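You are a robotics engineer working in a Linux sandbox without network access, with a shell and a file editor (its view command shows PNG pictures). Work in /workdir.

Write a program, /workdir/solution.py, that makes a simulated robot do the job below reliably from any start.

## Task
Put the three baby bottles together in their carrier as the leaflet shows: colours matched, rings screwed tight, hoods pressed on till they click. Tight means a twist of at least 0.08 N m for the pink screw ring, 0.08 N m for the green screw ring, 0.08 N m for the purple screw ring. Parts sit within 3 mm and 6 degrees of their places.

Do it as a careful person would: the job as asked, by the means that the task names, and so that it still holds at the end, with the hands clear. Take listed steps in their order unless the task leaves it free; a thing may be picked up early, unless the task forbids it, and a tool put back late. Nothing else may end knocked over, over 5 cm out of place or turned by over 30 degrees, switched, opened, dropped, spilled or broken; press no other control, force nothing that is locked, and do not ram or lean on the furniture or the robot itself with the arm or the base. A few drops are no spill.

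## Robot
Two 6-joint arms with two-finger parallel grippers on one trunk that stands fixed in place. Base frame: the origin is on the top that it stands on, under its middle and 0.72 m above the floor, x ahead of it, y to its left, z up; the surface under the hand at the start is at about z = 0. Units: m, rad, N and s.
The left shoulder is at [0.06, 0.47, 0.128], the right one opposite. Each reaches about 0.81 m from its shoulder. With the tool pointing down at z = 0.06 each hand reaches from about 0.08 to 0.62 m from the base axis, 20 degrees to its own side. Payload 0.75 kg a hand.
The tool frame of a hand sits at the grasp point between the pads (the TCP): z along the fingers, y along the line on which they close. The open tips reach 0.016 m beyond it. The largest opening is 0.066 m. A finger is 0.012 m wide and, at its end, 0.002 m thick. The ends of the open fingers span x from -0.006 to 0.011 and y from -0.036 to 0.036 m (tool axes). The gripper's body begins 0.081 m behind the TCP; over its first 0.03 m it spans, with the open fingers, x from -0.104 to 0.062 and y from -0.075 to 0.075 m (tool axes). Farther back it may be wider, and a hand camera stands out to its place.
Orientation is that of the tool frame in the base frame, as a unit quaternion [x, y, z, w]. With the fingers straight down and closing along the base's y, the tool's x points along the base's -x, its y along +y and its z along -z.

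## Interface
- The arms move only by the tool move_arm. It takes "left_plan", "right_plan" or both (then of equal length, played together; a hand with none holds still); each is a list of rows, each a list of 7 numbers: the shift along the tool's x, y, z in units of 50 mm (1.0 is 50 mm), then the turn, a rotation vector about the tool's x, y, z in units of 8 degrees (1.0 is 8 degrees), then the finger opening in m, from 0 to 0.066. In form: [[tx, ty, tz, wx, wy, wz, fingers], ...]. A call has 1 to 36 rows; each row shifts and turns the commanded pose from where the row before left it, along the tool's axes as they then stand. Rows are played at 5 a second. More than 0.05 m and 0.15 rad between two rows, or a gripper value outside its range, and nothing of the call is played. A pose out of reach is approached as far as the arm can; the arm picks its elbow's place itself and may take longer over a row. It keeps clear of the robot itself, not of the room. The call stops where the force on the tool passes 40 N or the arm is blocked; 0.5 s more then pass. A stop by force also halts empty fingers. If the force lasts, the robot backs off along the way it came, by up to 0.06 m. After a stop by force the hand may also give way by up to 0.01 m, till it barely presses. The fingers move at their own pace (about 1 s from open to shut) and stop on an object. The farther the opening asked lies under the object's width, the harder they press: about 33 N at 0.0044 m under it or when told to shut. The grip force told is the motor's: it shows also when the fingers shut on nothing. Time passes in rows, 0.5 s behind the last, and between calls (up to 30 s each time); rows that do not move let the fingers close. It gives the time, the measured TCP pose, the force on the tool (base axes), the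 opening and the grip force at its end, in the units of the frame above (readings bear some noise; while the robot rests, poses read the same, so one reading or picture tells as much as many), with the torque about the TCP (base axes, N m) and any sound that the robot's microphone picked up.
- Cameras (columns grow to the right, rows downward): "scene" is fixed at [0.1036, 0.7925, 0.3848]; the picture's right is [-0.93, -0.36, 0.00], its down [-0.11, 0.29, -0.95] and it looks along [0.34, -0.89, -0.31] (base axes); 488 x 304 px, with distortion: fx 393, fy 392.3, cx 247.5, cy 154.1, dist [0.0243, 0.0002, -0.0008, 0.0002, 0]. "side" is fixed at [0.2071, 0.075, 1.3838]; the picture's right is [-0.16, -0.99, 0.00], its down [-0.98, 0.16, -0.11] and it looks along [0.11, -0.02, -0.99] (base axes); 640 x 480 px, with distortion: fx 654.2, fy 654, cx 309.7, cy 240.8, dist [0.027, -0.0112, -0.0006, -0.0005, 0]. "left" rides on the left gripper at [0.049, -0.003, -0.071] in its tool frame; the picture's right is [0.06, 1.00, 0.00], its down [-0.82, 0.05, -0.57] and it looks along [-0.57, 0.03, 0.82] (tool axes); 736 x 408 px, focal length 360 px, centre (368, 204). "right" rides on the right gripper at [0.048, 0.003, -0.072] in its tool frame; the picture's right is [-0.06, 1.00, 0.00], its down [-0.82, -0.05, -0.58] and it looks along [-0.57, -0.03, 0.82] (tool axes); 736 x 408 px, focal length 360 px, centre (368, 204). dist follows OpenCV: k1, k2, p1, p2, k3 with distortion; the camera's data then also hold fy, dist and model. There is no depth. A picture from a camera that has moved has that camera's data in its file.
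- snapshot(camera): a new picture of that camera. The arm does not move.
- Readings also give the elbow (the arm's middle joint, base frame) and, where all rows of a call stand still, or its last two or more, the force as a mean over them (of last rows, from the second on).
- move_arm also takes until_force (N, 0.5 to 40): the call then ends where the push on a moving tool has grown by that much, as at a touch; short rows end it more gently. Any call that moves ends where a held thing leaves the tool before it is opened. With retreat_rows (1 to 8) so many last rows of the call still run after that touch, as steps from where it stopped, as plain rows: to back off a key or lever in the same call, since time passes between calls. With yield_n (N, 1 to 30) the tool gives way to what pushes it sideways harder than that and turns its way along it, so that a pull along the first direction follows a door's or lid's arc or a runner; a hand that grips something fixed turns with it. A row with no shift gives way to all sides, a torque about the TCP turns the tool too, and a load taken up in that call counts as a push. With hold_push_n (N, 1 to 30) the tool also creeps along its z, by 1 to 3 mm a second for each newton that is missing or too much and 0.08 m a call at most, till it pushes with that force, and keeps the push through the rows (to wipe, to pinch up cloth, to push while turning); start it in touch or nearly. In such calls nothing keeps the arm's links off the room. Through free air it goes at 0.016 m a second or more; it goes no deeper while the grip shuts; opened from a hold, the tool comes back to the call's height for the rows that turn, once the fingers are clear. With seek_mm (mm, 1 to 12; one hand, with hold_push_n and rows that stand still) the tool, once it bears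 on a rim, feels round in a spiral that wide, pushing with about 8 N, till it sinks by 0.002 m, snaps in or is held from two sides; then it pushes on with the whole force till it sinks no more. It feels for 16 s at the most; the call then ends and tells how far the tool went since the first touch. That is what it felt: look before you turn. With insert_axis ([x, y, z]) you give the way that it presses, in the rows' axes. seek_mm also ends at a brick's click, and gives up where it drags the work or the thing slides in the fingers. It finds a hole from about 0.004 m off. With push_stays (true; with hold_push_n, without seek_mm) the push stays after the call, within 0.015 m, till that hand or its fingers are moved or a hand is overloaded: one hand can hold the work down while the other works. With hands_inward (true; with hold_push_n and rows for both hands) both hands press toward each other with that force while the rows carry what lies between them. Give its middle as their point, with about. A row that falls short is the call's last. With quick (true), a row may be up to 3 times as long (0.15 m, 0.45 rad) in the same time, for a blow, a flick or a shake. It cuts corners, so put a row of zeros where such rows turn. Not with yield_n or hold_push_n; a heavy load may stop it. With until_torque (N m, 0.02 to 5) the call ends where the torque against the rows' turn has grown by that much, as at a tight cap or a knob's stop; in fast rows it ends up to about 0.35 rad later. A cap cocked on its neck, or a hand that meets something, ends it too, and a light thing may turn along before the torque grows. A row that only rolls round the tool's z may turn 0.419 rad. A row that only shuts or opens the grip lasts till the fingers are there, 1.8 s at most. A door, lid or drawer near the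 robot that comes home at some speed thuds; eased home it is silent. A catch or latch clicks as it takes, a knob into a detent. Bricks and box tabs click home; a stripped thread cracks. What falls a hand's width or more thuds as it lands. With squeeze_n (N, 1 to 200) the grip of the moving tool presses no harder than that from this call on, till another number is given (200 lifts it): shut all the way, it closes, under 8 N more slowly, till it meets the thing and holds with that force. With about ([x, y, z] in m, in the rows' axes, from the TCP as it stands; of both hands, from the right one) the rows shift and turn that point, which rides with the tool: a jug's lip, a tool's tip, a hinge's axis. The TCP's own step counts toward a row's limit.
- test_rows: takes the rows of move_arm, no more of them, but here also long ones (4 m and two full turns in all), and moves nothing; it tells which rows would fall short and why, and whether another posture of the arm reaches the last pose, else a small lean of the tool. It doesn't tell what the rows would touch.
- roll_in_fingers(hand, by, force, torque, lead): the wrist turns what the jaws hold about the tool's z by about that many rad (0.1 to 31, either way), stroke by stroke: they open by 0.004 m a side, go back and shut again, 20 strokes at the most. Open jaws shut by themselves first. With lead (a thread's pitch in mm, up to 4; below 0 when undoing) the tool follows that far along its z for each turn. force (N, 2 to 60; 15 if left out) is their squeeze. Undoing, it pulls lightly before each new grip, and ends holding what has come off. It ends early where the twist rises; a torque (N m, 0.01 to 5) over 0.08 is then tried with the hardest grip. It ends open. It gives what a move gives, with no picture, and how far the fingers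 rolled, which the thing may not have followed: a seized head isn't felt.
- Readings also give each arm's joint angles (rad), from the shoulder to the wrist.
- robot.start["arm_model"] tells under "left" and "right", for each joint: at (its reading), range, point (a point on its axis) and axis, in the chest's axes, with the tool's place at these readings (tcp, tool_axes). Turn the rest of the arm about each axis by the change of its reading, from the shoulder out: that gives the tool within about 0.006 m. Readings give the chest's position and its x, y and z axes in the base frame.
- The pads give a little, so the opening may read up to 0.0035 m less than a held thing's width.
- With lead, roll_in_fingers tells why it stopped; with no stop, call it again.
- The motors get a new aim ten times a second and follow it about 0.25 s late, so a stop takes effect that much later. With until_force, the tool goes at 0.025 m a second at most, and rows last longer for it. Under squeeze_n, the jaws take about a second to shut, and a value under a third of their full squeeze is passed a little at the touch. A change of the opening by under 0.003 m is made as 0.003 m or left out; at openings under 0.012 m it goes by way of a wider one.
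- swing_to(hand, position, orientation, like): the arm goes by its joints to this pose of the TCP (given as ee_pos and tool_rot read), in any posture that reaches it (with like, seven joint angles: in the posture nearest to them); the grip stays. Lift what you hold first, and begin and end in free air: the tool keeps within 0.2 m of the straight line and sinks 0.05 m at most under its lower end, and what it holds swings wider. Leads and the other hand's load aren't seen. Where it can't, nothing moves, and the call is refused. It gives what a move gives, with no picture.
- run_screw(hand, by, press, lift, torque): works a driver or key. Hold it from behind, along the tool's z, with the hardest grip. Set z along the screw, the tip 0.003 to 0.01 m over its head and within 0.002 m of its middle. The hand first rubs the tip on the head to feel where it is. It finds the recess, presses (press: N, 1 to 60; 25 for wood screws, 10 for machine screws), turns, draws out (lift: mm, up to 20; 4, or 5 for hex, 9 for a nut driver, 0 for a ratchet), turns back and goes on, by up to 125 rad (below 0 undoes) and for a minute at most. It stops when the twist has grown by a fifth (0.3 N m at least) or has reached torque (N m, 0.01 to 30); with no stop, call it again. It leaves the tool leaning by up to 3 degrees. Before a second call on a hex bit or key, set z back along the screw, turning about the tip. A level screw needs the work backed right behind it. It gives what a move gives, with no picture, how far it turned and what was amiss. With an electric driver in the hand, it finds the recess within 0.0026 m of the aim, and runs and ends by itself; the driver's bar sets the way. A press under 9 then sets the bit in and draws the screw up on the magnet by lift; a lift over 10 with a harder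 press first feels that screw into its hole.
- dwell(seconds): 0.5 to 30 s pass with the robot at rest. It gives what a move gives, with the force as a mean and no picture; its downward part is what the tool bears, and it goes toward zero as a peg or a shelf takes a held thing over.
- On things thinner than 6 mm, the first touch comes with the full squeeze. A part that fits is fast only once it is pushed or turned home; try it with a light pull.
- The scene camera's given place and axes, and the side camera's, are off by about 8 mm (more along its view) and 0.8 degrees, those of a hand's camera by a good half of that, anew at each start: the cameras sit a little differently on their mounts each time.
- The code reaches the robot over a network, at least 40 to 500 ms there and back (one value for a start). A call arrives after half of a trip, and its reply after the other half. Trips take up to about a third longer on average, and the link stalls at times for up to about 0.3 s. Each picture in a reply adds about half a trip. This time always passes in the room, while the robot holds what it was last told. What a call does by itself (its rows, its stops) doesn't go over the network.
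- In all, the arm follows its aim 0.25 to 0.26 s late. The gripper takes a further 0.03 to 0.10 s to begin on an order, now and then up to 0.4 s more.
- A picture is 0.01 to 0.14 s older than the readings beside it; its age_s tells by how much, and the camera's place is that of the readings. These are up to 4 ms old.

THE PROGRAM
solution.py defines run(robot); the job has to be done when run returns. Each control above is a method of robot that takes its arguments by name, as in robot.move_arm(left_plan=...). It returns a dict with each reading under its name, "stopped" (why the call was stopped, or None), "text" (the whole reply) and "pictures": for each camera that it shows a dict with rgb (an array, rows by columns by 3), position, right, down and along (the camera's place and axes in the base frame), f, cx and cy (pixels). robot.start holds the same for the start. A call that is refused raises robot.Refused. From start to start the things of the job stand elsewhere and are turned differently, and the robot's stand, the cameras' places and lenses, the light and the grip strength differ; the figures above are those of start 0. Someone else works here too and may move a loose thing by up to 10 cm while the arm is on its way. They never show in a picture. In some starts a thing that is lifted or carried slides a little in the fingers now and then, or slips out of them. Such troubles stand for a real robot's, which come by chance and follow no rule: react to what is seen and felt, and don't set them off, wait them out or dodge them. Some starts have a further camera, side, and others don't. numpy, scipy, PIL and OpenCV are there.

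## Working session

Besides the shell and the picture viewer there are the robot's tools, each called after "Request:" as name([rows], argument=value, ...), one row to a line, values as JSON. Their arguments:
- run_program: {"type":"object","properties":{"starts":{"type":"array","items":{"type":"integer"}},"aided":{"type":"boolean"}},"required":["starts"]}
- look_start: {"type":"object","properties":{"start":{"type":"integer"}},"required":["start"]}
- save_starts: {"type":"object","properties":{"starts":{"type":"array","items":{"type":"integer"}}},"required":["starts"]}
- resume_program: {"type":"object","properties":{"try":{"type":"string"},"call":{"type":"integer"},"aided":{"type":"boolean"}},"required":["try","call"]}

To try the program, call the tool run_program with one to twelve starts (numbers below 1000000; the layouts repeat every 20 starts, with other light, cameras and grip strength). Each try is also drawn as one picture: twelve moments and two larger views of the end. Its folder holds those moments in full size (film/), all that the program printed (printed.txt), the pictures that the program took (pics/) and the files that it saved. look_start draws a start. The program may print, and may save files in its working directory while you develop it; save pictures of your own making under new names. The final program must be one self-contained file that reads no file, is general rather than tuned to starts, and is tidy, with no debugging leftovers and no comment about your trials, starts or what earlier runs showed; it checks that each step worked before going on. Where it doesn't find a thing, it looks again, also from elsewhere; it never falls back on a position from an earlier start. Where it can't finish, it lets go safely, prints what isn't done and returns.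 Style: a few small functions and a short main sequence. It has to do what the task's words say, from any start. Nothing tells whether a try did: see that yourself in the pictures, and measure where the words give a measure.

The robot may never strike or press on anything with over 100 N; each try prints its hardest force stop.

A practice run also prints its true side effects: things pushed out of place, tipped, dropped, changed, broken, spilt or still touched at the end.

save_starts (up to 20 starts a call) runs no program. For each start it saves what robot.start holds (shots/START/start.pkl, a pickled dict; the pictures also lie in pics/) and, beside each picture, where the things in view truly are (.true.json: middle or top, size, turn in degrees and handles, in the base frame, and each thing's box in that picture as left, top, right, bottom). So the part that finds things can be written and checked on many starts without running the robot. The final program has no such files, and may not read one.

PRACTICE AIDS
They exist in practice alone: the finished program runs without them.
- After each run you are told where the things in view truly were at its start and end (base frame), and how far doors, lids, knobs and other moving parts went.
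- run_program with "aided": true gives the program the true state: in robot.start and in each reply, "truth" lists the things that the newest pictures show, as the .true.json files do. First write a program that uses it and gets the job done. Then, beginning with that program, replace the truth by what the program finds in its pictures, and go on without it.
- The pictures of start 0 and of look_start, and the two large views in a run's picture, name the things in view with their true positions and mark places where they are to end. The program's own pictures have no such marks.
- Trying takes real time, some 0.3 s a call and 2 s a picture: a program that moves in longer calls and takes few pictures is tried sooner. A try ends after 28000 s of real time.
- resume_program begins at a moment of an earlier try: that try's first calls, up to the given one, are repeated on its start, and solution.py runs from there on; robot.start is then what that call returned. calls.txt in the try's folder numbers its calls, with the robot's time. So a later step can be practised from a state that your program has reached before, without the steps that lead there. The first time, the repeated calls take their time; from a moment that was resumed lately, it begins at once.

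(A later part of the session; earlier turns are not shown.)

```bash
cd /workdir; ls; ls w w/src; wc -l w/src/*.py solution.py
```

```text
__pycache__
pics
runs
shots
solution.py
start0
w
w:
a.png
base.py
build.sh
e1.py
e2.py
e3.py
ed.py
fing.py
fitkin.py
geo.py
jt.py
kin.py
lag.py
ld.py
lib.py
mont.py
mounts.pkl
mounts2.pkl
off.py
ov.py
pk.sh
plot.py
pnp.py
prof.py
rec.py
scene0.png
scene1.png
shape.py
side0.png
side1.png
side2.png
side3.png
sol_023.py
src
t.py
t_cal.py
t_hold.py
t_plan.py
truth.py
vis0.py
x1.py
x2.py
x3.py
x4.py
x5.py
x6.py
x_fric.py
x_survey.py
xs.py

w/src:
10_geom.py
20_vision.py
30_arm.py
40_calib.py
50_plan.py
60_skills.py
70_handle.py
80_job.py
   191 w/src/10_geom.py
   283 w/src/20_vision.py
   217 w/src/30_arm.py
   125 w/src/40_calib.py
   233 w/src/50_plan.py
   127 w/src/60_skills.py
   285 w/src/70_handle.py
    85 w/src/80_job.py
  1591 solution.py
  3137 total
```

```bash
cd /workdir/w; cat build.sh; cat src/70_handle.py src/80_job.py
```

```text
#!/bin/bash
# ./build.sh dev [extra files]: src + recorder (+ experiment overriding run) ; no argument: final build
cd /workdir
if [ -z "$1" ]; then cat w/src/*.py | grep -v '# dbg$' > solution.py; else shift; (cat w/src/*.py w/rec.py; [ -n "$1" ] && cat "$@") > solution.py; fi
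cat w/src/*.py | grep -v '# dbg$' > w/lib.py
python3 -m py_compile solution.py


# ---------------------------------------------------------------- picking and placing

SHUT = 0.005


def measure_hold(bench, arm):
    """Take a picture of how the held thing sits in the fingers; whether it shows there."""
    thing, view = arm.held, arm.look()
    if thing.kind == "teat":
        thing.squash = np.clip((arm.opening + 0.0007) / (2 * thing.shape.radius_at(HANDLING["teat"].grip_height)), 0.6, 1)
    thing.pose = view.tool @ thing.hold
    fit([view], [thing], bench.things, (0.003, 0.001, 0.004, 0.04, 0.12, 0.01), 20, 24, view.tool @ upright(FINGERTIP))
    score = agreement([view], thing, bench.things, 2.5)
    hold = view.tool.inverse() @ thing.pose
    print("  hold", thing.name, round(score, 2), mm(arm.opening), mm(hold.p - thing.hold.p), deg(hold.axis, thing.hold.axis))  # dbg
    keep("hold", bench, thing, [view])  # dbg
    if score >= 0.5:
        thing.hold = hold
    return score >= 0.5


def reach_in(arm, tool, tip=FINGERTIP):
    """Move the open fingers straight to tool, and exactly so at their tip."""
    arm.glide(arm.line(backed(tool, 0.005)), 0.015)
    arm.glide(arm.line(tool), 0.01)
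    arm.trim(tip, tool.apply(tip))
    print("  at grip", mm(tool.inverse().apply(arm.tool.apply(tip)) - tip), deg(tool.axis, arm.tool.axis))  # dbg


def pick(bench, arm, thing, tilt, views):
    """Take one more look at thing from right before the fingers, grip it and lift it clear."""
    grip, rise = grip_on(thing.kind, tilt), bench.rise_over(thing)
    tool = bench.best_heading(arm, thing, grip, rise)[1]
    bench.travel(arm, arm.solve(drawn_back(tool, thing)))
    locate(bench, thing, views + [arm.look()])
    part = tool @ grip.inverse()
    thing.pose = Pose(thing.pose.p, swing(part.axis, thing.pose.axis) @ part.R)
    reach_in(arm, thing.pose @ grip)
    thing.hold = arm.tool.inverse() @ thing.pose
    thing.hold.p[1] = 0
    arm.set_grip(0, HANDLING[thing.kind].squeeze)
    print("  gripped", mm(arm.opening), arm.reply[f"{arm.side}_grip_force"])  # dbg
    width = 2 * thing.shape.radius_at(HANDLING[thing.kind].grip_height)
    if not 0.65 * width < arm.opening < width + 0.003:
        raise Trouble(f"the {thing.name} is not between the fingers")
    arm.held = thing
    bench.loose.remove(thing)
    arm.glide(arm.line(arm.tool.shifted(UP * rise)), 0.015)
    if not measure_hold(bench, arm):
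        raise Trouble(f"the {thing.name} does not sit in the {arm.side} hand")


def carried_to(arm, tool, foot):
    """The pose nearest to tool in which the held thing stands upright with its foot there."""
    part = tool @ arm.held.hold
    return Pose(foot, swing(part.axis, UP) @ part.R) @ arm.held.hold.inverse()


def sight_stack(bench, arm, view, stack):
    """Where the next part has to go, as one picture of a socket's contents shows it: (x, y)."""
    top, arm.held.pose = stack[-1], view.tool @ arm.held.hold
    before = top.pose.p  # dbg
    for part in stack[1:][-2:]:
        fit([view], [part], [arm.held, *bench.others(part)], (0.003, 0.003, 0.0005, 0.01, 0.01, 0.01), 8)
    witnesses = [top] if top.kind != "socket" else [each[0] for each in bench.stacks.values()]
    score = max(agreement([view], part, [arm.held, *bench.others(part)], 2) for part in witnesses)
    print("  stack", top.name, round(score, 2), mm(top.pose.p - before))  # dbg
    keep("stack", bench, top, [view])  # dbg
    if score < 0.4:
        raise Trouble(f"the {top.name} is not where it was")
    return ((top.pose.p + stack[-2].pose.p) / 2 if top.kind == "teat" else top.point(top.shape.height))[:2]


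def bring_over(bench, arm, place, stack=()):
    """Carry the held thing over place, by way of a look at the stack there. Returns the tool pose that sets it down."""
    thing = arm.held
    thing.pose = place
    rise = bench.rise_over(thing)
    cost, tool = bench.best_heading(arm, thing, thing.hold.inverse(), rise)
    if cost == np.inf:
        raise Trouble(f"the {arm.side} hand cannot set the {thing.name} down there")
    above = tool.shifted(UP * rise)
    beside = sorted((above.shifted(above.R[:, 1] * side) for side in (0.05, -0.05)), key=lambda pose: np.linalg.norm(pose.p - arm.tool.p))
    for pose in [*beside, *(pose.shifted(UP * 0.03) for pose in beside), backed(above, 0, 0.06)] if stack else []:
        views = look_closely(bench, arm, pose)
        if views:
            place = upright(np.r_[sight_stack(bench, arm, views[0], stack), place.p[2]])
            break
    bench.travel(arm, arm.solve(above))
    if not measure_hold(bench, arm) and stack:
        raise Trouble(f"the {thing.name} does not sit in the {arm.side} hand")
    return carried_to(arm, tool, place.p)


def foot_gap(arm, tool):
    """Where the held thing's foot is, from where tool sets it down."""
    return arm.tool.apply(arm.held.hold.p) - tool.apply(arm.held.hold.p)


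def lower_to(arm, tool, height, upward=0.0015):
    """Bring the held thing's foot this high, and exactly over where tool sets it down."""
    arm.glide(arm.line(tool.shifted(UP * (height + 0.005))), 0.012)
    arm.glide(arm.line(tool.shifted(UP * (height + 0.001))), 0.012)
    arm.trim(arm.held.hold.p, tool.apply(arm.held.hold.p) + UP * height, 0.0005, upward)
    print("  lowered", mm(foot_gap(arm, tool)), deg((arm.tool @ arm.held.hold).axis))  # dbg


def feel_in(arm, tool, inside):
    """Sink the held thing in light steps; where it meets an edge, lift it a little and try beside it. Whether it got inside.

    The shoulder does the sinking: it is level with the bottles' necks, so it moves the hand straight down there.
    """
    foot, edges = arm.held.hold.p, 0
    target = tool.apply(foot)
    while (height := foot_gap(arm, tool)[2]) > inside and edges < 4:
        arm.nudge(foot, target + UP * (height - 0.007), SHOULDER_AND_WRIST, 3)
        print("    peck", mm(foot_gap(arm, tool)))  # dbg
        if foot_gap(arm, tool)[2] > max(height - 0.002, inside):
            edges += 1
            target = tool.apply(foot) + spin(2, 2.1 * edges)[0] * 0.0007
            arm.nudge(foot, target + UP * (height + 0.004), SHOULDER_AND_WRIST, 3)
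            arm.trim(foot, target + UP * (height + 0.003), 0.0005, 0.002)
            print("    peck", "UP", mm(foot_gap(arm, tool))[2:])  # dbg
    return height <= inside


def push_home(arm, tool, rest, force):
    """Lower the held thing to where it rests and push, the harder the longer it stays high; whether it got there."""
    if foot_gap(arm, tool)[2] > rest + 0.004:
        arm.follow(arm.line(tool.shifted(UP * rest), 0.004), 0.005)
    for extra in (0, 0, 0.5, 1, 2):
        arm.bear(force * (1 + extra))
        print("    push", arm.force, mm(foot_gap(arm, tool)), arm.reply[f"{arm.side}_contact_force"])  # dbg
        if foot_gap(arm, tool)[2] < rest + 0.0015:
            break
    arm.bear(0)
    return foot_gap(arm, tool)[2] < rest + 0.003


def let_go(bench, arm):
    """Open the fingers, and count the thing as loose where it was."""
    thing = arm.held
    thing.pose = arm.tool @ thing.hold
    arm.held, thing.hold, thing.squash = None, None, 1
    bench.loose.append(thing)
    arm.set_grip(WIDE_OPEN)


def set_down(bench, arm, place):
    thing, tool = arm.held, bring_over(bench, arm, place)
    lower_to(arm, tool, 0.002)
    arm.nudge(thing.hold.p, place.p - UP * 0.0005)
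    let_go(bench, arm)
    look_back_at(bench, arm, thing)


def insert(bench, arm, colour):
    """Put the held part onto the stack in this socket. A hood is let fall the last bit, which centres it."""
    thing, handling = arm.held, HANDLING[arm.held.kind]
    for _ in range(4):
        tool = bring_over(bench, arm, bench.seat(thing.kind, colour), bench.stacks[colour])
        above = arm.tool
        if thing.kind == "hood":
            lower_to(arm, tool, handling.mouth + 0.0015, 0.0007)
            break
        lower_to(arm, tool, handling.mouth + 0.0035)
        if feel_in(arm, tool, handling.inside) and push_home(arm, tool, handling.rest, handling.push):
            if not measure_hold(bench, arm) or thing.pose.p[2] < bench.next_on(colour).pose.p[2] + 0.004:
                break
        arm.glide(arm.line(above), 0.01)
    else:
        raise Trouble(f"the {thing.name} does not go in")
    let_go(bench, arm)
    thing.pose = bench.next_on(colour).pose
    look_back_at(bench, arm, thing)


def is_seated(bench, thing, colour, over, tilt=5):
    """Whether thing is on its seat, no more than over too high and tilted by no more than so many degrees."""
    gap = thing.pose.p - bench.seat(thing.kind, colour).p
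    print("  SEAT", thing.name, colour, mm([np.hypot(*gap[:2]), gap[2]]), deg(thing.pose.axis))  # dbg
    return np.hypot(*gap[:2]) < 0.005 and gap[2] < over and angle_between(thing.pose.axis, UP) < np.radians(tilt)


# ---------------------------------------------------------------- screwing and pressing

ROLL_TIP = FINGERTIP * [0, 1, 1]
TIGHT = 0.125


def best_stroke(bench, ring, teat):
    """The arm, grip and run of headings that turn the ring farthest with the least tilt of the hand."""
    options = []
    for arm, tilt in itertools.product(bench.arms, (0, 6, 9, 12, 15, 18)):
        grip = grip_at(0.012, tilt, ROLL_TIP)
        ahead = np.arctan2(*(ring.pose.p - arm.shoulder)[1::-1])
        for half in range(135 if tilt == 0 else 60, 29, -15):
            headings = ahead + np.radians(np.arange(half, -half - 1, -15))
            tools = [headed(ring.pose, heading) @ grip for heading in headings]
            if all(bench.grip_cost(arm, ring, tool, 0) < np.inf and arm.solve(drawn_back(tool, teat)) is not None for tool in tools):
                options.append((half - 5 * tilt, arm, grip, headings))
                break
    if not options:
        raise Trouble(f"no hand can turn the {ring.name}")
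    return max(options, key=lambda option: option[0])[1:]


def sweep(arm, place, grip, headings, pace=0.035):
    """Turn the hand about the upright axis at place, through these headings."""
    path = [arm.solve(headed(place, heading) @ grip) for heading in headings]
    if any(q is None for q in path):
        raise Trouble(f"the {arm.side} hand has no room to turn")
    arm.follow(path, pace, arm.force)


def is_tight(twists):
    return len(twists) >= 3 and np.mean(twists[-3:]) > TIGHT and min(twists[-3:]) > 0.08


def stroke(arm, place, grip, headings, force, friction):
    """Grip the ring, turn it while bearing down so that the bottle holds still, and let go. Returns the twists felt."""
    tip, twists = (place @ grip).apply(ROLL_TIP), []
    arm.trim(ROLL_TIP, tip, 0.0012, 0.002)
    arm.set_grip(0, HANDLING["ring"].squeeze)
    if arm.opening < 0.04:
        raise Trouble("the ring is not between the fingers")
    arm.bear(force)
    for part in np.array_split(headings[1:], max(len(headings) // 3, 4)):
        sweep(arm, place.shifted(UP * (arm.tool.apply(ROLL_TIP) - tip)[2]), grip, part, 0.025)
        twists.append(arm.twist - friction)
        print("    turn", force, mm(arm.tool.apply(ROLL_TIP) - tip), round(twists[-1], 2), arm.reply[f"{arm.side}_contact_force"], mm(arm.opening))  # dbg
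        if is_tight(twists) or arm.tool.apply(ROLL_TIP)[2] < tip[2] - 0.01:
            break
    arm.bear(0)
    arm.set_grip(WIDE_OPEN)
    return twists


def screw_on(bench, ring, colour):
    """Screw the ring down until the twist, less the wrist's own friction, is well over what counts as tight."""
    ring.pose, teat = upright(np.r_[ring.pose.p[:2], bench.seat("ring", colour).p[2]]), bench.stacks[colour][-1]
    arm, grip, headings = best_stroke(bench, ring, teat)
    print("SCREW", arm.side, deg(grip.axis, -UP), len(headings))  # dbg
    tool = headed(ring.pose, headings[-1]) @ grip
    bench.travel(arm, arm.solve(drawn_back(tool, teat)))
    arm.glide(arm.line(tool), 0.012)
    frictions, twists, turned = [], [], 0
    while turned < 22 and not is_tight(twists):
        sweep(arm, ring.pose, grip, headings[::-1])
        frictions.append(-arm.twist)
        twists += stroke(arm, ring.pose, grip, headings, 14 if turned < 1 else 20 if turned < 14 else 28, np.mean(frictions))
        turned += headings[0] - headings[-1]
        print("  stroke", round(np.degrees(turned)), np.array(frictions))  # dbg
    look_back_at(bench, arm, ring)
    if not (is_seated(bench, ring, colour, 0.0025) and is_tight(twists)):
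        raise Trouble(f"the {ring.name} does not get tight")


def press_on(bench, hood, colour):
    """Press on the hood's top with the shut fingers, harder and harder, until it clicks."""
    options = [(*bench.best_heading(arm, hood, grip_at(hood.shape.height, tilt), 0), arm, tilt) for arm in bench.arms for tilt in TILTS[:5]]
    cost, tool, arm, _ = min(options, key=lambda option: option[0] + (option[3] / 12) ** 2)
    if cost == np.inf:
        raise Trouble(f"no hand can press the {hood.name}")
    print("PRESS", arm.side, _)  # dbg
    top, snaps = tool.apply(FINGERTIP), arm.snaps
    bench.travel(arm, arm.solve(backed(tool, 0.014)))
    arm.set_grip(0, 15)
    arm.glide(arm.line(backed(tool, 0.005)), 0.01)
    arm.trim(FINGERTIP, top + UP * 0.003, 0.001, 0.002)
    arm.nudge(FINGERTIP, top, SHOULDER_AND_WRIST)
    for force in range(8, 33, 4):
        arm.play([arm.aim] * 3, force)
        print("    press", force, mm(arm.tool.apply(FINGERTIP) - top), arm.reply[f"{arm.side}_contact_force"])  # dbg
        if arm.snaps > snaps:
            bench.clicked.add(colour)
            break
    arm.play([arm.aim] * 3, 0)
    arm.glide(arm.line(backed(tool, 0.014)), 0.015)
    arm.set_grip(WIDE_OPEN)
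    look_back_at(bench, arm, hood)
    if colour not in bench.clicked or not is_seated(bench, hood, colour, 0.003, 8):
        raise Trouble(f"the {hood.name} did not click")


# ---------------------------------------------------------------- the job

def is_ready(bench, thing, colour):
    """Whether thing rests in its place. A ring that is this low has caught the thread, and must not be lifted again."""
    if thing.kind == "ring" or colour in bench.clicked:
        return is_seated(bench, thing, colour, 0.0085, 10)
    return is_seated(bench, thing, colour, HANDLING[thing.kind].rest + 0.003)


def fit_part(bench, thing, colour):
    """Bring one part to its socket, by way of the mat if need be, and make it fast."""
    place, views = bench.seat(thing.kind, colour), []
    for _ in range(12):
        if is_ready(bench, thing, colour):
            break
        cost, arm, tilt, goal = bench.next_carry(thing, place)
        if not views or views[0].arm is not arm:
            views = side_look(bench, arm, thing)
            locate(bench, thing, views)
            continue
        print("CARRY", thing.name, "to", colour, arm.side, tilt, round(cost, 1), "direct" if goal is place else mm(goal.p))  # dbg
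        pick(bench, arm, thing, tilt, views)
        if goal is place:
            insert(bench, arm, colour)
        else:
            set_down(bench, arm, goal)
        views = []
    else:
        raise Trouble(f"the {thing.name} does not sit right")
    keep("step", bench)  # dbg
    if thing.kind == "ring":
        screw_on(bench, thing, colour)
    if thing.kind == "hood" and colour not in bench.clicked:
        press_on(bench, thing, colour)
    bench.loose.remove(thing)
    bench.stacks[colour].append(thing)


def free_hand(bench, arm):
    """Set down on the mat what the hand still holds, or else open it and draw it back."""
    arm.wait(1)
    if arm.held and arm.opening > SHUT:
        arm.withdraw(UP * 0.02)
        costs = [(bench.best_heading(arm, replace(arm.held, pose=place), arm.held.hold.inverse(), 0.027)[0], place)
                 for place in bench.free_places(arm.held)[:8]]
        set_down(bench, arm, min(costs, key=lambda option: option[0])[1])
    else:
        arm.held = None
        arm.set_grip(WIDE_OPEN)
        arm.withdraw(-arm.tool.axis * 0.05)


def assemble(bench):
    """Fit the parts in the leaflet's order. After a step that did not work, free the hand and look at everything anew."""
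    lost = False
    for attempt in range(16):
        try:
            if lost:
                free_hand(bench, bench.busy)
                look_again(bench, (0, 30, -30)[attempt % 3])
            for kind in HANDLING:
                while bench.lacking(kind):
                    keep("step", bench)  # dbg
                    fit_part(bench, *bench.next_part(kind))
            return
        except Trouble as trouble:
            print(f"Trying again, as {trouble}.")
            lost = True


def run(robot):
    robot = _Rec(robot)  # dbg
    bench = Bench(robot)
    try:
        take_stock(bench, learn_arms(bench))
        assemble(bench)
        for arm in bench.arms:
            bench.park(arm)
    except (Trouble, robot.Refused) as trouble:
        print(f"Giving up, as {trouble}.")
    except Exception: print(traceback.format_exc())  # dbg
    missing = [f"{kind} of the {colour} bottle" for kind in HANDLING for colour in bench.lacking(kind)]
    print("Not done: " + ", ".join(missing) if missing else "All three bottles are together.")
```

```bash
cd /workdir/w; ./build.sh dev; cat src/10_geom.py src/20_vision.py
```

```text
"""Assemble three baby bottles in their carrier: bottles, valves, teats, screw rings, hoods.

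The hand cameras do all the seeing. Each arm first calibrates itself on the carrier's sockets and on
its own fingers; after that every part is located by fitting its outline, on the table and in the hand.
Units are metres and radians, except where a name says degrees.
"""
import itertools
from dataclasses import dataclass, replace

import cv2
import numpy as np
from scipy.spatial.transform import Rotation

UP = np.array([0.0, 0.0, 1.0])
COLOURS = ("pink", "green", "purple")
HUES = {"pink": 348, "green": 105, "purple": 265, "blue": 200, "amber": 38}
MAT_TOP = 0.008
SOCKET_FLOOR = 0.016
SOCKET_PITCH = 0.088
WIDE_OPEN = 0.066


class Trouble(Exception):
    """A step did not work; the message says what was seen or felt."""


# ---------------------------------------------------------------- geometry

def unit(v):
    return v / (np.linalg.norm(v, axis=-1, keepdims=True) + 1e-12)


def turn(vector):
    return cv2.Rodrigues(np.asarray(vector, float))[0]


def rotvec(R):
    return Rotation.from_matrix(R).as_rotvec()


def spin(axis, angle):
    """Rotation about the x (0), y (1) or z (2) axis."""
    return turn(np.eye(3)[axis] * angle)


def angle_between(a, b):
    return np.arctan2(np.linalg.norm(np.cross(a, b)), np.dot(a, b))


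def swing(a, b):
    """The smallest rotation that takes direction a to direction b."""
    normal = np.cross(a, b)
    if np.linalg.norm(normal) < 1e-9:
        normal = np.cross(a, [0.6, 0.8, 0.0])
    return turn(unit(normal) * angle_between(a, b))


@dataclass
class Pose:
    p: np.ndarray
    R: np.ndarray

    def __matmul__(self, other):
        return Pose(self.p + self.R @ other.p, self.R @ other.R)

    def inverse(self):
        return Pose(-self.R.T @ self.p, self.R.T)

    def apply(self, points):
        return points @ self.R.T + self.p

    def shifted(self, offset):
        return Pose(self.p + offset, self.R)

    def twist_to(self, other):
        return np.r_[other.p - self.p, rotvec(other.R @ self.R.T)]

    def twisted(self, twist):
        return Pose(self.p + twist[:3], turn(twist[3:]) @ self.R)

    @property
    def axis(self):
        return self.R[:, 2]


def upright(point):
    return Pose(np.array(point, float), np.eye(3))


class Shape:
    """A turned part, given by its profile: (radius, height) in mm, from the foot up the outside."""

    CELL = 0.00025

    def __init__(self, profile, creases=(), step=0.002):
        self.profile = np.array(profile, float) / 1000
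        self.radius, self.height = self.profile.max(0)
        edge = np.diff(self.profile, axis=0)
        normal = unit(edge[:, ::-1] * [1, -1])
        circles, walls = [], []
        for i, (r, h) in enumerate(self.profile[:-1]):
            if i > 0 and r > 0 and edge[i - 1, 0] * edge[i, 1] > edge[i - 1, 1] * edge[i, 0]:
                n = int(2 * np.pi * r / step)
                circles += [(r, h, (k + 0.5) * 2 * np.pi / n, *normal[i - 1], *normal[i], i in creases) for k in range(n)]
            if normal[i, 0] > 0.05:
                n = max(1, round(np.hypot(*edge[i]) / step))
                walls += [(*(self.profile[i] + edge[i] * (k + 0.5) / n), *normal[i], side) for k in range(n) for side in (1, -1)]
        self.circles, self.walls = np.array(circles).T, np.array(walls).T
        section = np.zeros((480, 320), np.uint8)
        corners = np.round((self.profile / self.CELL + [160, 20]) * 16).astype(np.int32)
        cv2.fillPoly(section, [corners], 1, shift=4)
        section[:, :160] = section[:, 160:][:, ::-1]
        self.section = cv2.erode(section, np.ones((3, 3), np.uint8))[:, 160:] > 0

    def contour(self, eye):
        """Points, tangents and outward normals of the edges seen from eye, and which are outline."""
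        rho, azimuth = np.hypot(eye[0], eye[1]) + 1e-9, np.arctan2(eye[1], eye[0])
        r, h, a, nr0, nh0, nr1, nh1, crease = self.circles
        front0 = nr0 * (rho * np.cos(a) - r) + nh0 * (eye[2] - h) > 0
        front1 = nr1 * (rho * np.cos(a) - r) + nh1 * (eye[2] - h) > 0
        outline = front0 != front1
        on_circles = np.array([r, h, a, nr0 + nr1, nh0 + nh1, 0 * r + 1, outline])[:, outline | (front0 & (crease > 0))]
        r, h, nr, nh, side = self.walls
        cosine = (nr * r + nh * (h - eye[2])) / (nr * rho)
        on_walls = np.array([r, h, side * np.arccos(np.clip(cosine, -1, 1)), nr, nh, 0 * r, 0 * r + 1])[:, abs(cosine) < 1]
        r, h, a, nr, nh, round_, outline = np.hstack([on_circles, on_walls])[..., None]
        out = np.hstack([np.cos(a + azimuth), np.sin(a + azimuth), 0 * a])
        tangents = np.where(round_ > 0, np.cross(UP, out), UP * nr - out * nh)
        return out * r + UP * h, tangents, out * nr + UP * nh, outline[:, 0] > 0

    def hides(self, points, eye):
        """Which points (in the part's frame) the part hides from eye."""
        way = unit(eye - points)
        span = np.hypot(self.radius, self.height / 2)
        to_middle = UP * self.height / 2 - points
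        nearest = (to_middle * way).sum(1)
        hidden = (to_middle ** 2).sum(1) - nearest ** 2 < span ** 2
        reach = np.maximum(nearest[hidden] - span, 0.001)[:, None] + np.arange(0, 2 * span, 0.0013)
        path = points[hidden, None] + way[hidden, None] * reach[..., None]
        column = np.minimum(np.hypot(path[..., 0], path[..., 1]) / self.CELL + 0.5, 159).astype(int)
        row = np.clip(path[..., 2] / self.CELL + 20.5, 0, 479).astype(int)
        hidden[hidden] = self.section[row, column].any(1)
        return hidden

    def radius_at(self, height):
        row = self.section[int(np.clip(height, 0.001, self.height - 0.001) / self.CELL) + 20]
        return (np.nonzero(row)[0].max() + 1) * self.CELL


SHAPES = {
    "socket": Shape([(26.6, 0), (31.4, 0), (31.4, 27.8), (27.6, 27.8), (26.5, 25.4), (26.6, 0.1)], (2,), 0.003),
    "bottle": Shape([(0, 0), (23.3, 0), (26, 3), (26, 76.8), (24.5, 83), (21, 87.5), (19.9, 89), (19.55, 104.1), (16.3, 104.1),
                     (16.3, 88), (0, 88)], (7, 8), 0.0025),
    "valve": Shape([(0, 0), (14.1, 0), (15.9, 2), (15.9, 11.3), (19.1, 11.3), (19.2, 14.4), (7, 14.4), (7, 24), (6, 25.4), (0, 25.4)],
                   (5, 8), 0.0012),
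    "teat": Shape([(0, 0), (18.9, 0), (19.2, 3.4), (14.35, 3.4), (14.35, 13.8), (12.5, 19.5), (8.65, 24), (5.2, 29.2), (6, 36.6),
                   (4.05, 41), (0, 41)], (2, 9), 0.0012),
    "ring": Shape([(21, 0), (24.4, 0), (24.9, 15.8), (20.7, 17), (20.8, 22.7), (15, 22.7), (15, 18), (21, 18), (21, 0.1)], (4, 5), 0.0015),
    "hood": Shape([(0, 0), (24.4, 0), (24.4, 27.7), (21.9, 37.9), (14, 44.5), (0, 46.3)], (), 0.001),
}


@dataclass(eq=False)
class Thing:
    kind: str
    colour: str
    pose: Pose  # of the middle of its foot
    hold: Pose = None  # the same in the tool frame, while a hand holds it
    squash: float = 1.0  # what the fingers leave of its width along its y

    @property
    def shape(self):
        return SHAPES[self.kind]

    @property
    def name(self):
        return f"{self.colour} {self.kind}"

    @property
    def middle(self):
        return self.point(self.shape.height / 2)

    def point(self, height):
        return self.pose.p + self.pose.axis * height

    def to_base(self, points):
        return self.pose.apply(points * [1, self.squash, 1])

    def from_base(self, points):
        return self.pose.inverse().apply(points) / [1, self.squash, 1]


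# ---------------------------------------------------------------- pictures

# The visible outline of a finger in the tool frame; y counts from the pad.
FINGER_OUTLINE = np.array([[17.3, 22.3, -30], [8.18, 2.19, 15.8], [6.61, 0.06, 15.8], [-1.41, -0.05, 15.6], [-19.8, 5.12, -35]]) / 1000


def finger_outline(opening, side):
    return (FINGER_OUTLINE + [0, opening / 2, 0]) * [1, side, 1]


class View:
    """A hand camera's picture, with the joint readings and finger opening that go with it."""

    def __init__(self, picture, arm, joints, opening):
        self.arm, self.joints, self.opening = arm, joints, opening
        self.focal, self.centre = picture["f"], np.array([picture["cx"], picture["cy"]]) - 0.5
        image = cv2.GaussianBlur(picture["rgb"].astype(np.float32), (0, 0), 0.7)
        pixels = image[::4, ::4].reshape(-1, 3)
        pixels = pixels[(pixels.mean(1) > 50) & (pixels.max(1) < 252)]
        chroma, grey = pixels / pixels.mean(1, keepdims=True), np.ones(3)
        for tolerance in (0.2, 0.1, 0.05):
            greyish = abs(chroma - grey).max(1) < tolerance
            grey = np.median(chroma[greyish], 0) if greyish.sum() > 100 else grey
        self.image = (image / grey).astype(np.float32)
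        self.size = np.array(image.shape[1::-1])
        self.tints = {}
        self.call = _N[0]  # dbg
        self.relocate()

    def relocate(self):
        """Take over the arm's present calibration."""
        self.tool = self.arm.tool_at(self.joints)
        self.camera = self.tool @ self.arm.mount()
        self.free = np.ones(self.size[::-1], np.uint8)
        for side in (1, -1):
            outline = finger_outline(self.opening, side)
            root = np.array([[-0.028, side * (self.opening / 2 + 0.007), -0.06], [0.02, side * 0.2, -0.06], [0.021, side * 0.2, -0.03]])
            corners = self.project(self.tool.apply(np.vstack([outline, root])))
            cv2.fillPoly(self.free, [np.round(corners).astype(np.int32)], 0)
        self.free = cv2.erode(self.free, np.ones((7, 7), np.uint8), borderType=cv2.BORDER_CONSTANT, borderValue=0) > 0

    def project(self, points):
        local = (points - self.camera.p) @ self.camera.R
        return local[..., :2] / np.maximum(local[..., 2:], 1e-3) * self.focal + self.centre

    def ray(self, pixel):
        return unit(self.camera.R @ np.r_[(pixel - self.centre) / self.focal, 1])

    def lookup(self, layer, pixels):
        index = np.clip(np.round(pixels), 0, self.size - 1).astype(int)
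        return layer[index[..., 1], index[..., 0]]

    def tint(self, colour):
        """How surely each pixel has this colour, from 0 to 255."""
        if colour not in self.tints:
            hue, saturation, value = cv2.split(cv2.cvtColor(self.image, cv2.COLOR_RGB2HSV))
            vivid = np.clip((saturation * value / (value + 15) - 0.09) / 0.12, 0, 1)
            alike = np.clip((32 - abs((hue - HUES[colour] + 180) % 360 - 180)) / 10, 0, 1)
            self.tints[colour] = (255 * vivid * alike).astype(np.uint8)
        return self.tints[colour]

    def slopes(self, points, normals):
        """How far each point's image moves along its normal when the point moves."""
        local = (points - self.camera.p) @ self.camera.R
        inward = -(normals * local[:, :2]).sum(1) / local[:, 2]
        return np.column_stack([normals, inward]) @ self.camera.R.T * (self.focal / local[:, 2:])

    def visible_contour(self, thing, others=()):
        """The thing's edges that nothing hides: points, pixels, outward normals, outline flags."""
        local, tangents, normals, outline = thing.shape.contour(thing.from_base(self.camera.p))
        points = thing.to_base(local)
        pixels = self.project(points)
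        keep = self.lookup(self.free, pixels) & (points[:, 2] > -0.01)
        for body in (thing, *others):
            keep[keep] = ~body.shape.hides(body.from_base(points[keep]), body.from_base(self.camera.p))
        points, pixels = points[keep], pixels[keep]
        across = unit(self.project(thing.to_base((local + 1e-4 * tangents)[keep])) - pixels)[:, ::-1] * [1, -1]
        outward = self.project(thing.to_base((local + 1e-4 * normals)[keep])) - pixels
        return points, pixels, across * np.sign((across * outward).sum(1))[:, None], outline[keep]


def scan(layer, pixels, normals, offsets):
    """Profiles of an image layer across edges."""
    total = 0
    for along in (-1.5, 0, 1.5):
        spots = (pixels + along * normals[:, ::-1] * [1, -1])[:, None] + normals[:, None] * offsets[:, None]
        spots = spots.astype(np.float32)
        total = total + cv2.remap(layer, spots[..., 0], spots[..., 1], cv2.INTER_LINEAR, borderMode=cv2.BORDER_REPLICATE) / 3
    return total


def strongest(steps, offsets, window):
    """Offset and height of each profile's best peak, favouring those near the middle."""
    rows = np.arange(len(steps))
    k = np.clip(np.argmax(steps * np.exp(-0.5 * (offsets / window) ** 2), 1), 1, len(offsets) - 2)
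    for _ in range(2):
        k = np.clip(k + np.argmax([steps[rows, k - 1], steps[rows, k], steps[rows, k + 1]], 0) - 1, 1, len(offsets) - 2)
    before, peak, after = steps[rows, k - 1], steps[rows, k], steps[rows, k + 1]
    fine = np.clip((before - after) / (2 * np.minimum(before - 2 * peak + after, -1e-6)), -1, 1)
    return offsets[k] + (offsets[1] - offsets[0]) * fine, peak * (peak >= np.maximum(before, after))


def edge_options(view, thing, window, others=()):
    """Where the thing's edges might be, up to window pixels off its contour.

    Gives the contour's points, pixels and normals, and for each a few shifts with their likelihoods.
    """
    points, pixels, normals, _ = view.visible_contour(thing, others)
    if len(points) == 0:
        return points, pixels, normals, np.zeros((0, 4)), np.zeros((0, 4))
    offsets = np.arange(-window - 5, window + 5.1, 0.5)
    profile = scan(view.image, pixels, normals, offsets)
    steps = np.linalg.norm(profile[:, 10:-8] - profile[:, 8:-10], axis=2)
    before, step, after = steps[:, :-2], steps[:, 1:-1], steps[:, 2:]
    shifts = offsets[10:-10] + 0.25 * (before - after) / np.minimum(before - 2 * step + after, -1e-6)
    tint = scan(view.tint(thing.colour), pixels, normals, offsets) / 255
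    inside, outside = np.maximum(tint[:, :-20], tint[:, 6:-14]), tint[:, 14:-6]
    likely = ((step >= before) & (step > after)) * step ** 2 / (step ** 2 + 25) * (0.15 + 0.85 * inside) * (1 - 0.4 * outside)
    likely *= view.lookup(view.free, pixels[:, None] + normals[:, None] * offsets[10:-10, None])
    best = np.argsort(-likely, axis=1)[:, :4]
    return points, pixels, normals, np.take_along_axis(shifts, best, 1).clip(-99, 99), np.take_along_axis(likely, best, 1)


def find_edges(view, thing, others=()):
    """Pair the contour of a well fitted thing with the picture's edges: points, pixels and normals."""
    points, pixels, normals, shifts, likely = edge_options(view, thing, 2, others)
    likely = likely * np.exp(-shifts ** 2 / 4)
    shift, found = np.take_along_axis(shifts, likely.argmax(1)[:, None], 1), likely.max(1) > 0.15
    return points[found], (pixels + normals * shift)[found], normals[found]


def misfit(view, points, pixels, normals):
    return ((view.project(points) - pixels) * normals).sum(1)


def robust_step(errors, jacobian, scale, drift, spread):
    """One Gauss-Newton step that discounts outliers and holds drift (from a prior) within its spread."""
    weighted = jacobian.T / (scale ** 2 + errors ** 2) / 4
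    return -np.linalg.solve(weighted @ jacobian + np.diag(spread ** -2.0), weighted @ errors + drift / spread ** 2)


def best_twist(shifts, likely, jacobian, drift, spread, window, tries):
    """The small motion that lays a contour onto the most edges, climbed to from random guesses: (score, twist).

    Straying costs a little, so that a thing is taken to be where it was expected unless the edges say otherwise.
    """
    random, usual = np.random.default_rng(0), spread / 5
    twists = random.normal(size=(tries, 6)) * spread
    reach = np.r_[0, random.uniform(0, 0.6 * window, tries - 1)]
    twists *= np.minimum(reach / np.sqrt(((twists @ jacobian.T) ** 2).mean(1)), 2)[:, None]
    products = jacobian[:, :, None] * jacobian[:, None]
    for decay in (0.6, 0.4, 0.3, 0.2, 0.1, 0.05, 0, 0):
        scale = (1 + reach * decay)[:, None, None].astype(np.float32)
        misses = (shifts - (twists @ jacobian.T)[..., None]).astype(np.float32)
        pull = likely / (scale + misses ** 2 / scale) ** 2
        stiffness = 3 / ((usual + decay * spread) ** 2 + (twists + drift) ** 2)
        normal = np.tensordot(pull.sum(2), products, 1) + stiffness[:, None] * np.eye(6)
        twists += np.linalg.solve(normal, ((pull * misses).sum(2) @ jacobian - (twists + drift) * stiffness)[..., None])[..., 0]
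    misses = shifts - (twists @ jacobian.T)[..., None]
    scores = (likely * np.exp(-misses ** 2 / 1.5)).max(2).sum(1) - 2 * np.log1p(((twists + drift) / usual) ** 2).sum(1)
    return scores.max(), twists[scores.argmax()]


def fit(views, things, others, spread, window, restarts=0, pivot=None):
    """Move things, as one rigid group, onto their edges in the views.

    spread is how far they may be off, along and about the pivot's axes; window is how far, in pixels, edges are sought.
    """
    first, spread = pivot or upright(np.mean([thing.middle for thing in things], 0)), np.array(spread)
    members = [first.inverse() @ thing.pose for thing in things]

    def move_to(group):
        for thing, member in zip(things, members):
            thing.pose = group @ member

    def twisted(group, twist):
        return group.twisted((twist.reshape(2, 3) @ first.R.T).ravel())

    def improved(group, size, tries):
        move_to(group)
        pieces = []
        for view, thing in itertools.product(views, things):
            points, _, normals, *options = edge_options(view, thing, round(size), [*others, *(t for t in things if t is not thing)])
            slopes = view.slopes(points, normals)
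            pieces.append((*options, np.hstack([slopes @ first.R, np.cross(points - group.p, slopes) @ first.R])))
        edges = [np.vstack(part) for part in zip(*pieces)]
        if len(edges[0]) < 10:
            return -np.inf, group
        drift = (first.twist_to(group).reshape(2, 3) @ first.R).ravel()
        score, twist = best_twist(*[part[::1 + len(part) * tries // 30000] for part in edges], drift, spread, size, tries)
        return score, twisted(group, twist)

    results = []
    for guess in [np.zeros(6), *np.random.default_rng(0).normal(size=(restarts, 6)) * spread]:
        group = twisted(first, guess)
        for size, tries in ((window, 60), (window / 2, 20), (3, 6), (2, 1)):
            score, group = improved(group, size, tries)
        results.append((score, group))
    move_to(max(results, key=lambda result: result[0])[1])


def agreement(views, thing, others=(), tolerance=1.2):
    """The share of the thing's visible outline that has its colour inside and an edge at the right place."""
    good = tried = 0
    for view in views:
        _, pixels, normals, outline = view.visible_contour(thing, others)
        pixels, normals = pixels[outline], normals[outline]
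        if len(pixels) < 10:
            continue
        offsets = np.arange(-4, 4.1, 0.5)
        profile = scan(view.image, pixels, normals, offsets)
        shift, height = strongest(np.linalg.norm(profile[:, 2:] - profile[:, :-2], axis=2), offsets[1:-1], 2)
        coloured = scan(view.tint(thing.colour), pixels, normals, np.array([-6, -4, -2.5])).max(1) > 100
        good += (coloured & (height > 4) & (abs(shift) < tolerance)).sum()
        tried += len(pixels)
    return good / (tried + 10)


def template_scores(views, kind, colour, places):
    """For upright things at many places: how well the colour ends at their outline, over all views."""
    shape = SHAPES[kind]
    heights = np.linspace(0.15, 0.85, 3) * shape.height
    total, count = np.zeros(len(places)), np.zeros(len(places))
    for view in views:
        away = unit((places - view.camera.p) * [1, 1, 0])
        aside = np.cross(UP, away)
        pairs = [(UP * h + side * aside * shape.radius_at(h), side * aside) for h in heights for side in (1, -1)]
        sight = unit(places - view.camera.p)
        over = np.cross(sight, aside)
        for side in (1, -1):
            extent = shape.profile @ np.array([abs((over * away).sum(1)), side * over[:, 2]])
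            pairs += [(side * over * extent.max(0)[:, None], side * over)] * 2
        for rim, outward in pairs:
            inner, outer = view.project(places + rim - 0.004 * outward), view.project(places + rim + 0.005 * outward)
            seen = view.lookup(view.free, inner) & view.lookup(view.free, outer)
            total += seen * (view.lookup(view.tint(colour), inner) / 255) * (1 - view.lookup(view.tint(colour), outer) / 255)
            count += seen
    return total / (count + 4)


def best_places(places, scores, count, apart=0.02):
    """The highest local peaks of a score map."""
    scores, peaks = scores.copy(), []
    while len(peaks) < count and len(scores) and scores.max() > 0.2:
        peaks.append(places[scores.argmax()])
        scores[np.linalg.norm(places - peaks[-1], axis=1) < apart] = 0
    return peaks


def coloured_places(views, kind, colour):
    """The places on the table where a thing of this kind would stand in a patch of its colour."""
    x, y = np.meshgrid(np.arange(0.0, 0.64, 0.004), np.arange(-0.62, 0.62, 0.004))
    places = np.column_stack([x.ravel(), y.ravel(), np.full(x.size, MAT_TOP * 0.75)])
    votes, seen = np.zeros(len(places)), np.zeros(len(places))
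    for view in views:
        pixels = view.project(places + UP * SHAPES[kind].height / 2)
        free = view.lookup(view.free, pixels)
        votes += free & (view.lookup(cv2.dilate(view.tint(colour), np.ones((31, 31), np.uint8)), pixels) > 128)
        seen += free
    return places[votes > 0.5 * seen]


def facing(views, thing, most=4):
    """The views that show the most of a thing."""
    amounts = [len(view.visible_contour(thing)[0]) / np.linalg.norm(view.camera.p - thing.middle) for view in views]
    return [views[k] for k in np.argsort(amounts)[::-1][:most] if amounts[k] > 0]


def search(views, kind, colour, count, others):
    """Candidates for things of one kind and colour that stand on the table: (agreement, thing), best first."""
    places = coloured_places(views, kind, colour)
    for other in others:
        places = places[np.linalg.norm((places - other.middle)[:, :2], axis=1) > other.shape.radius + 0.008]
    found = []
    for place in best_places(places, template_scores(views, kind, colour, places), count + 2):
        thing = Thing(kind, colour, upright(place))
        best = facing(views, thing)
        if best:
            fit(best, [thing], others, (0.01, 0.01, 0.004, 0.25, 0.25, 0.01), 10)
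            found.append((agreement(best, thing, others, 1.6), thing))
    return sorted(found, key=lambda candidate: -candidate[0])
```

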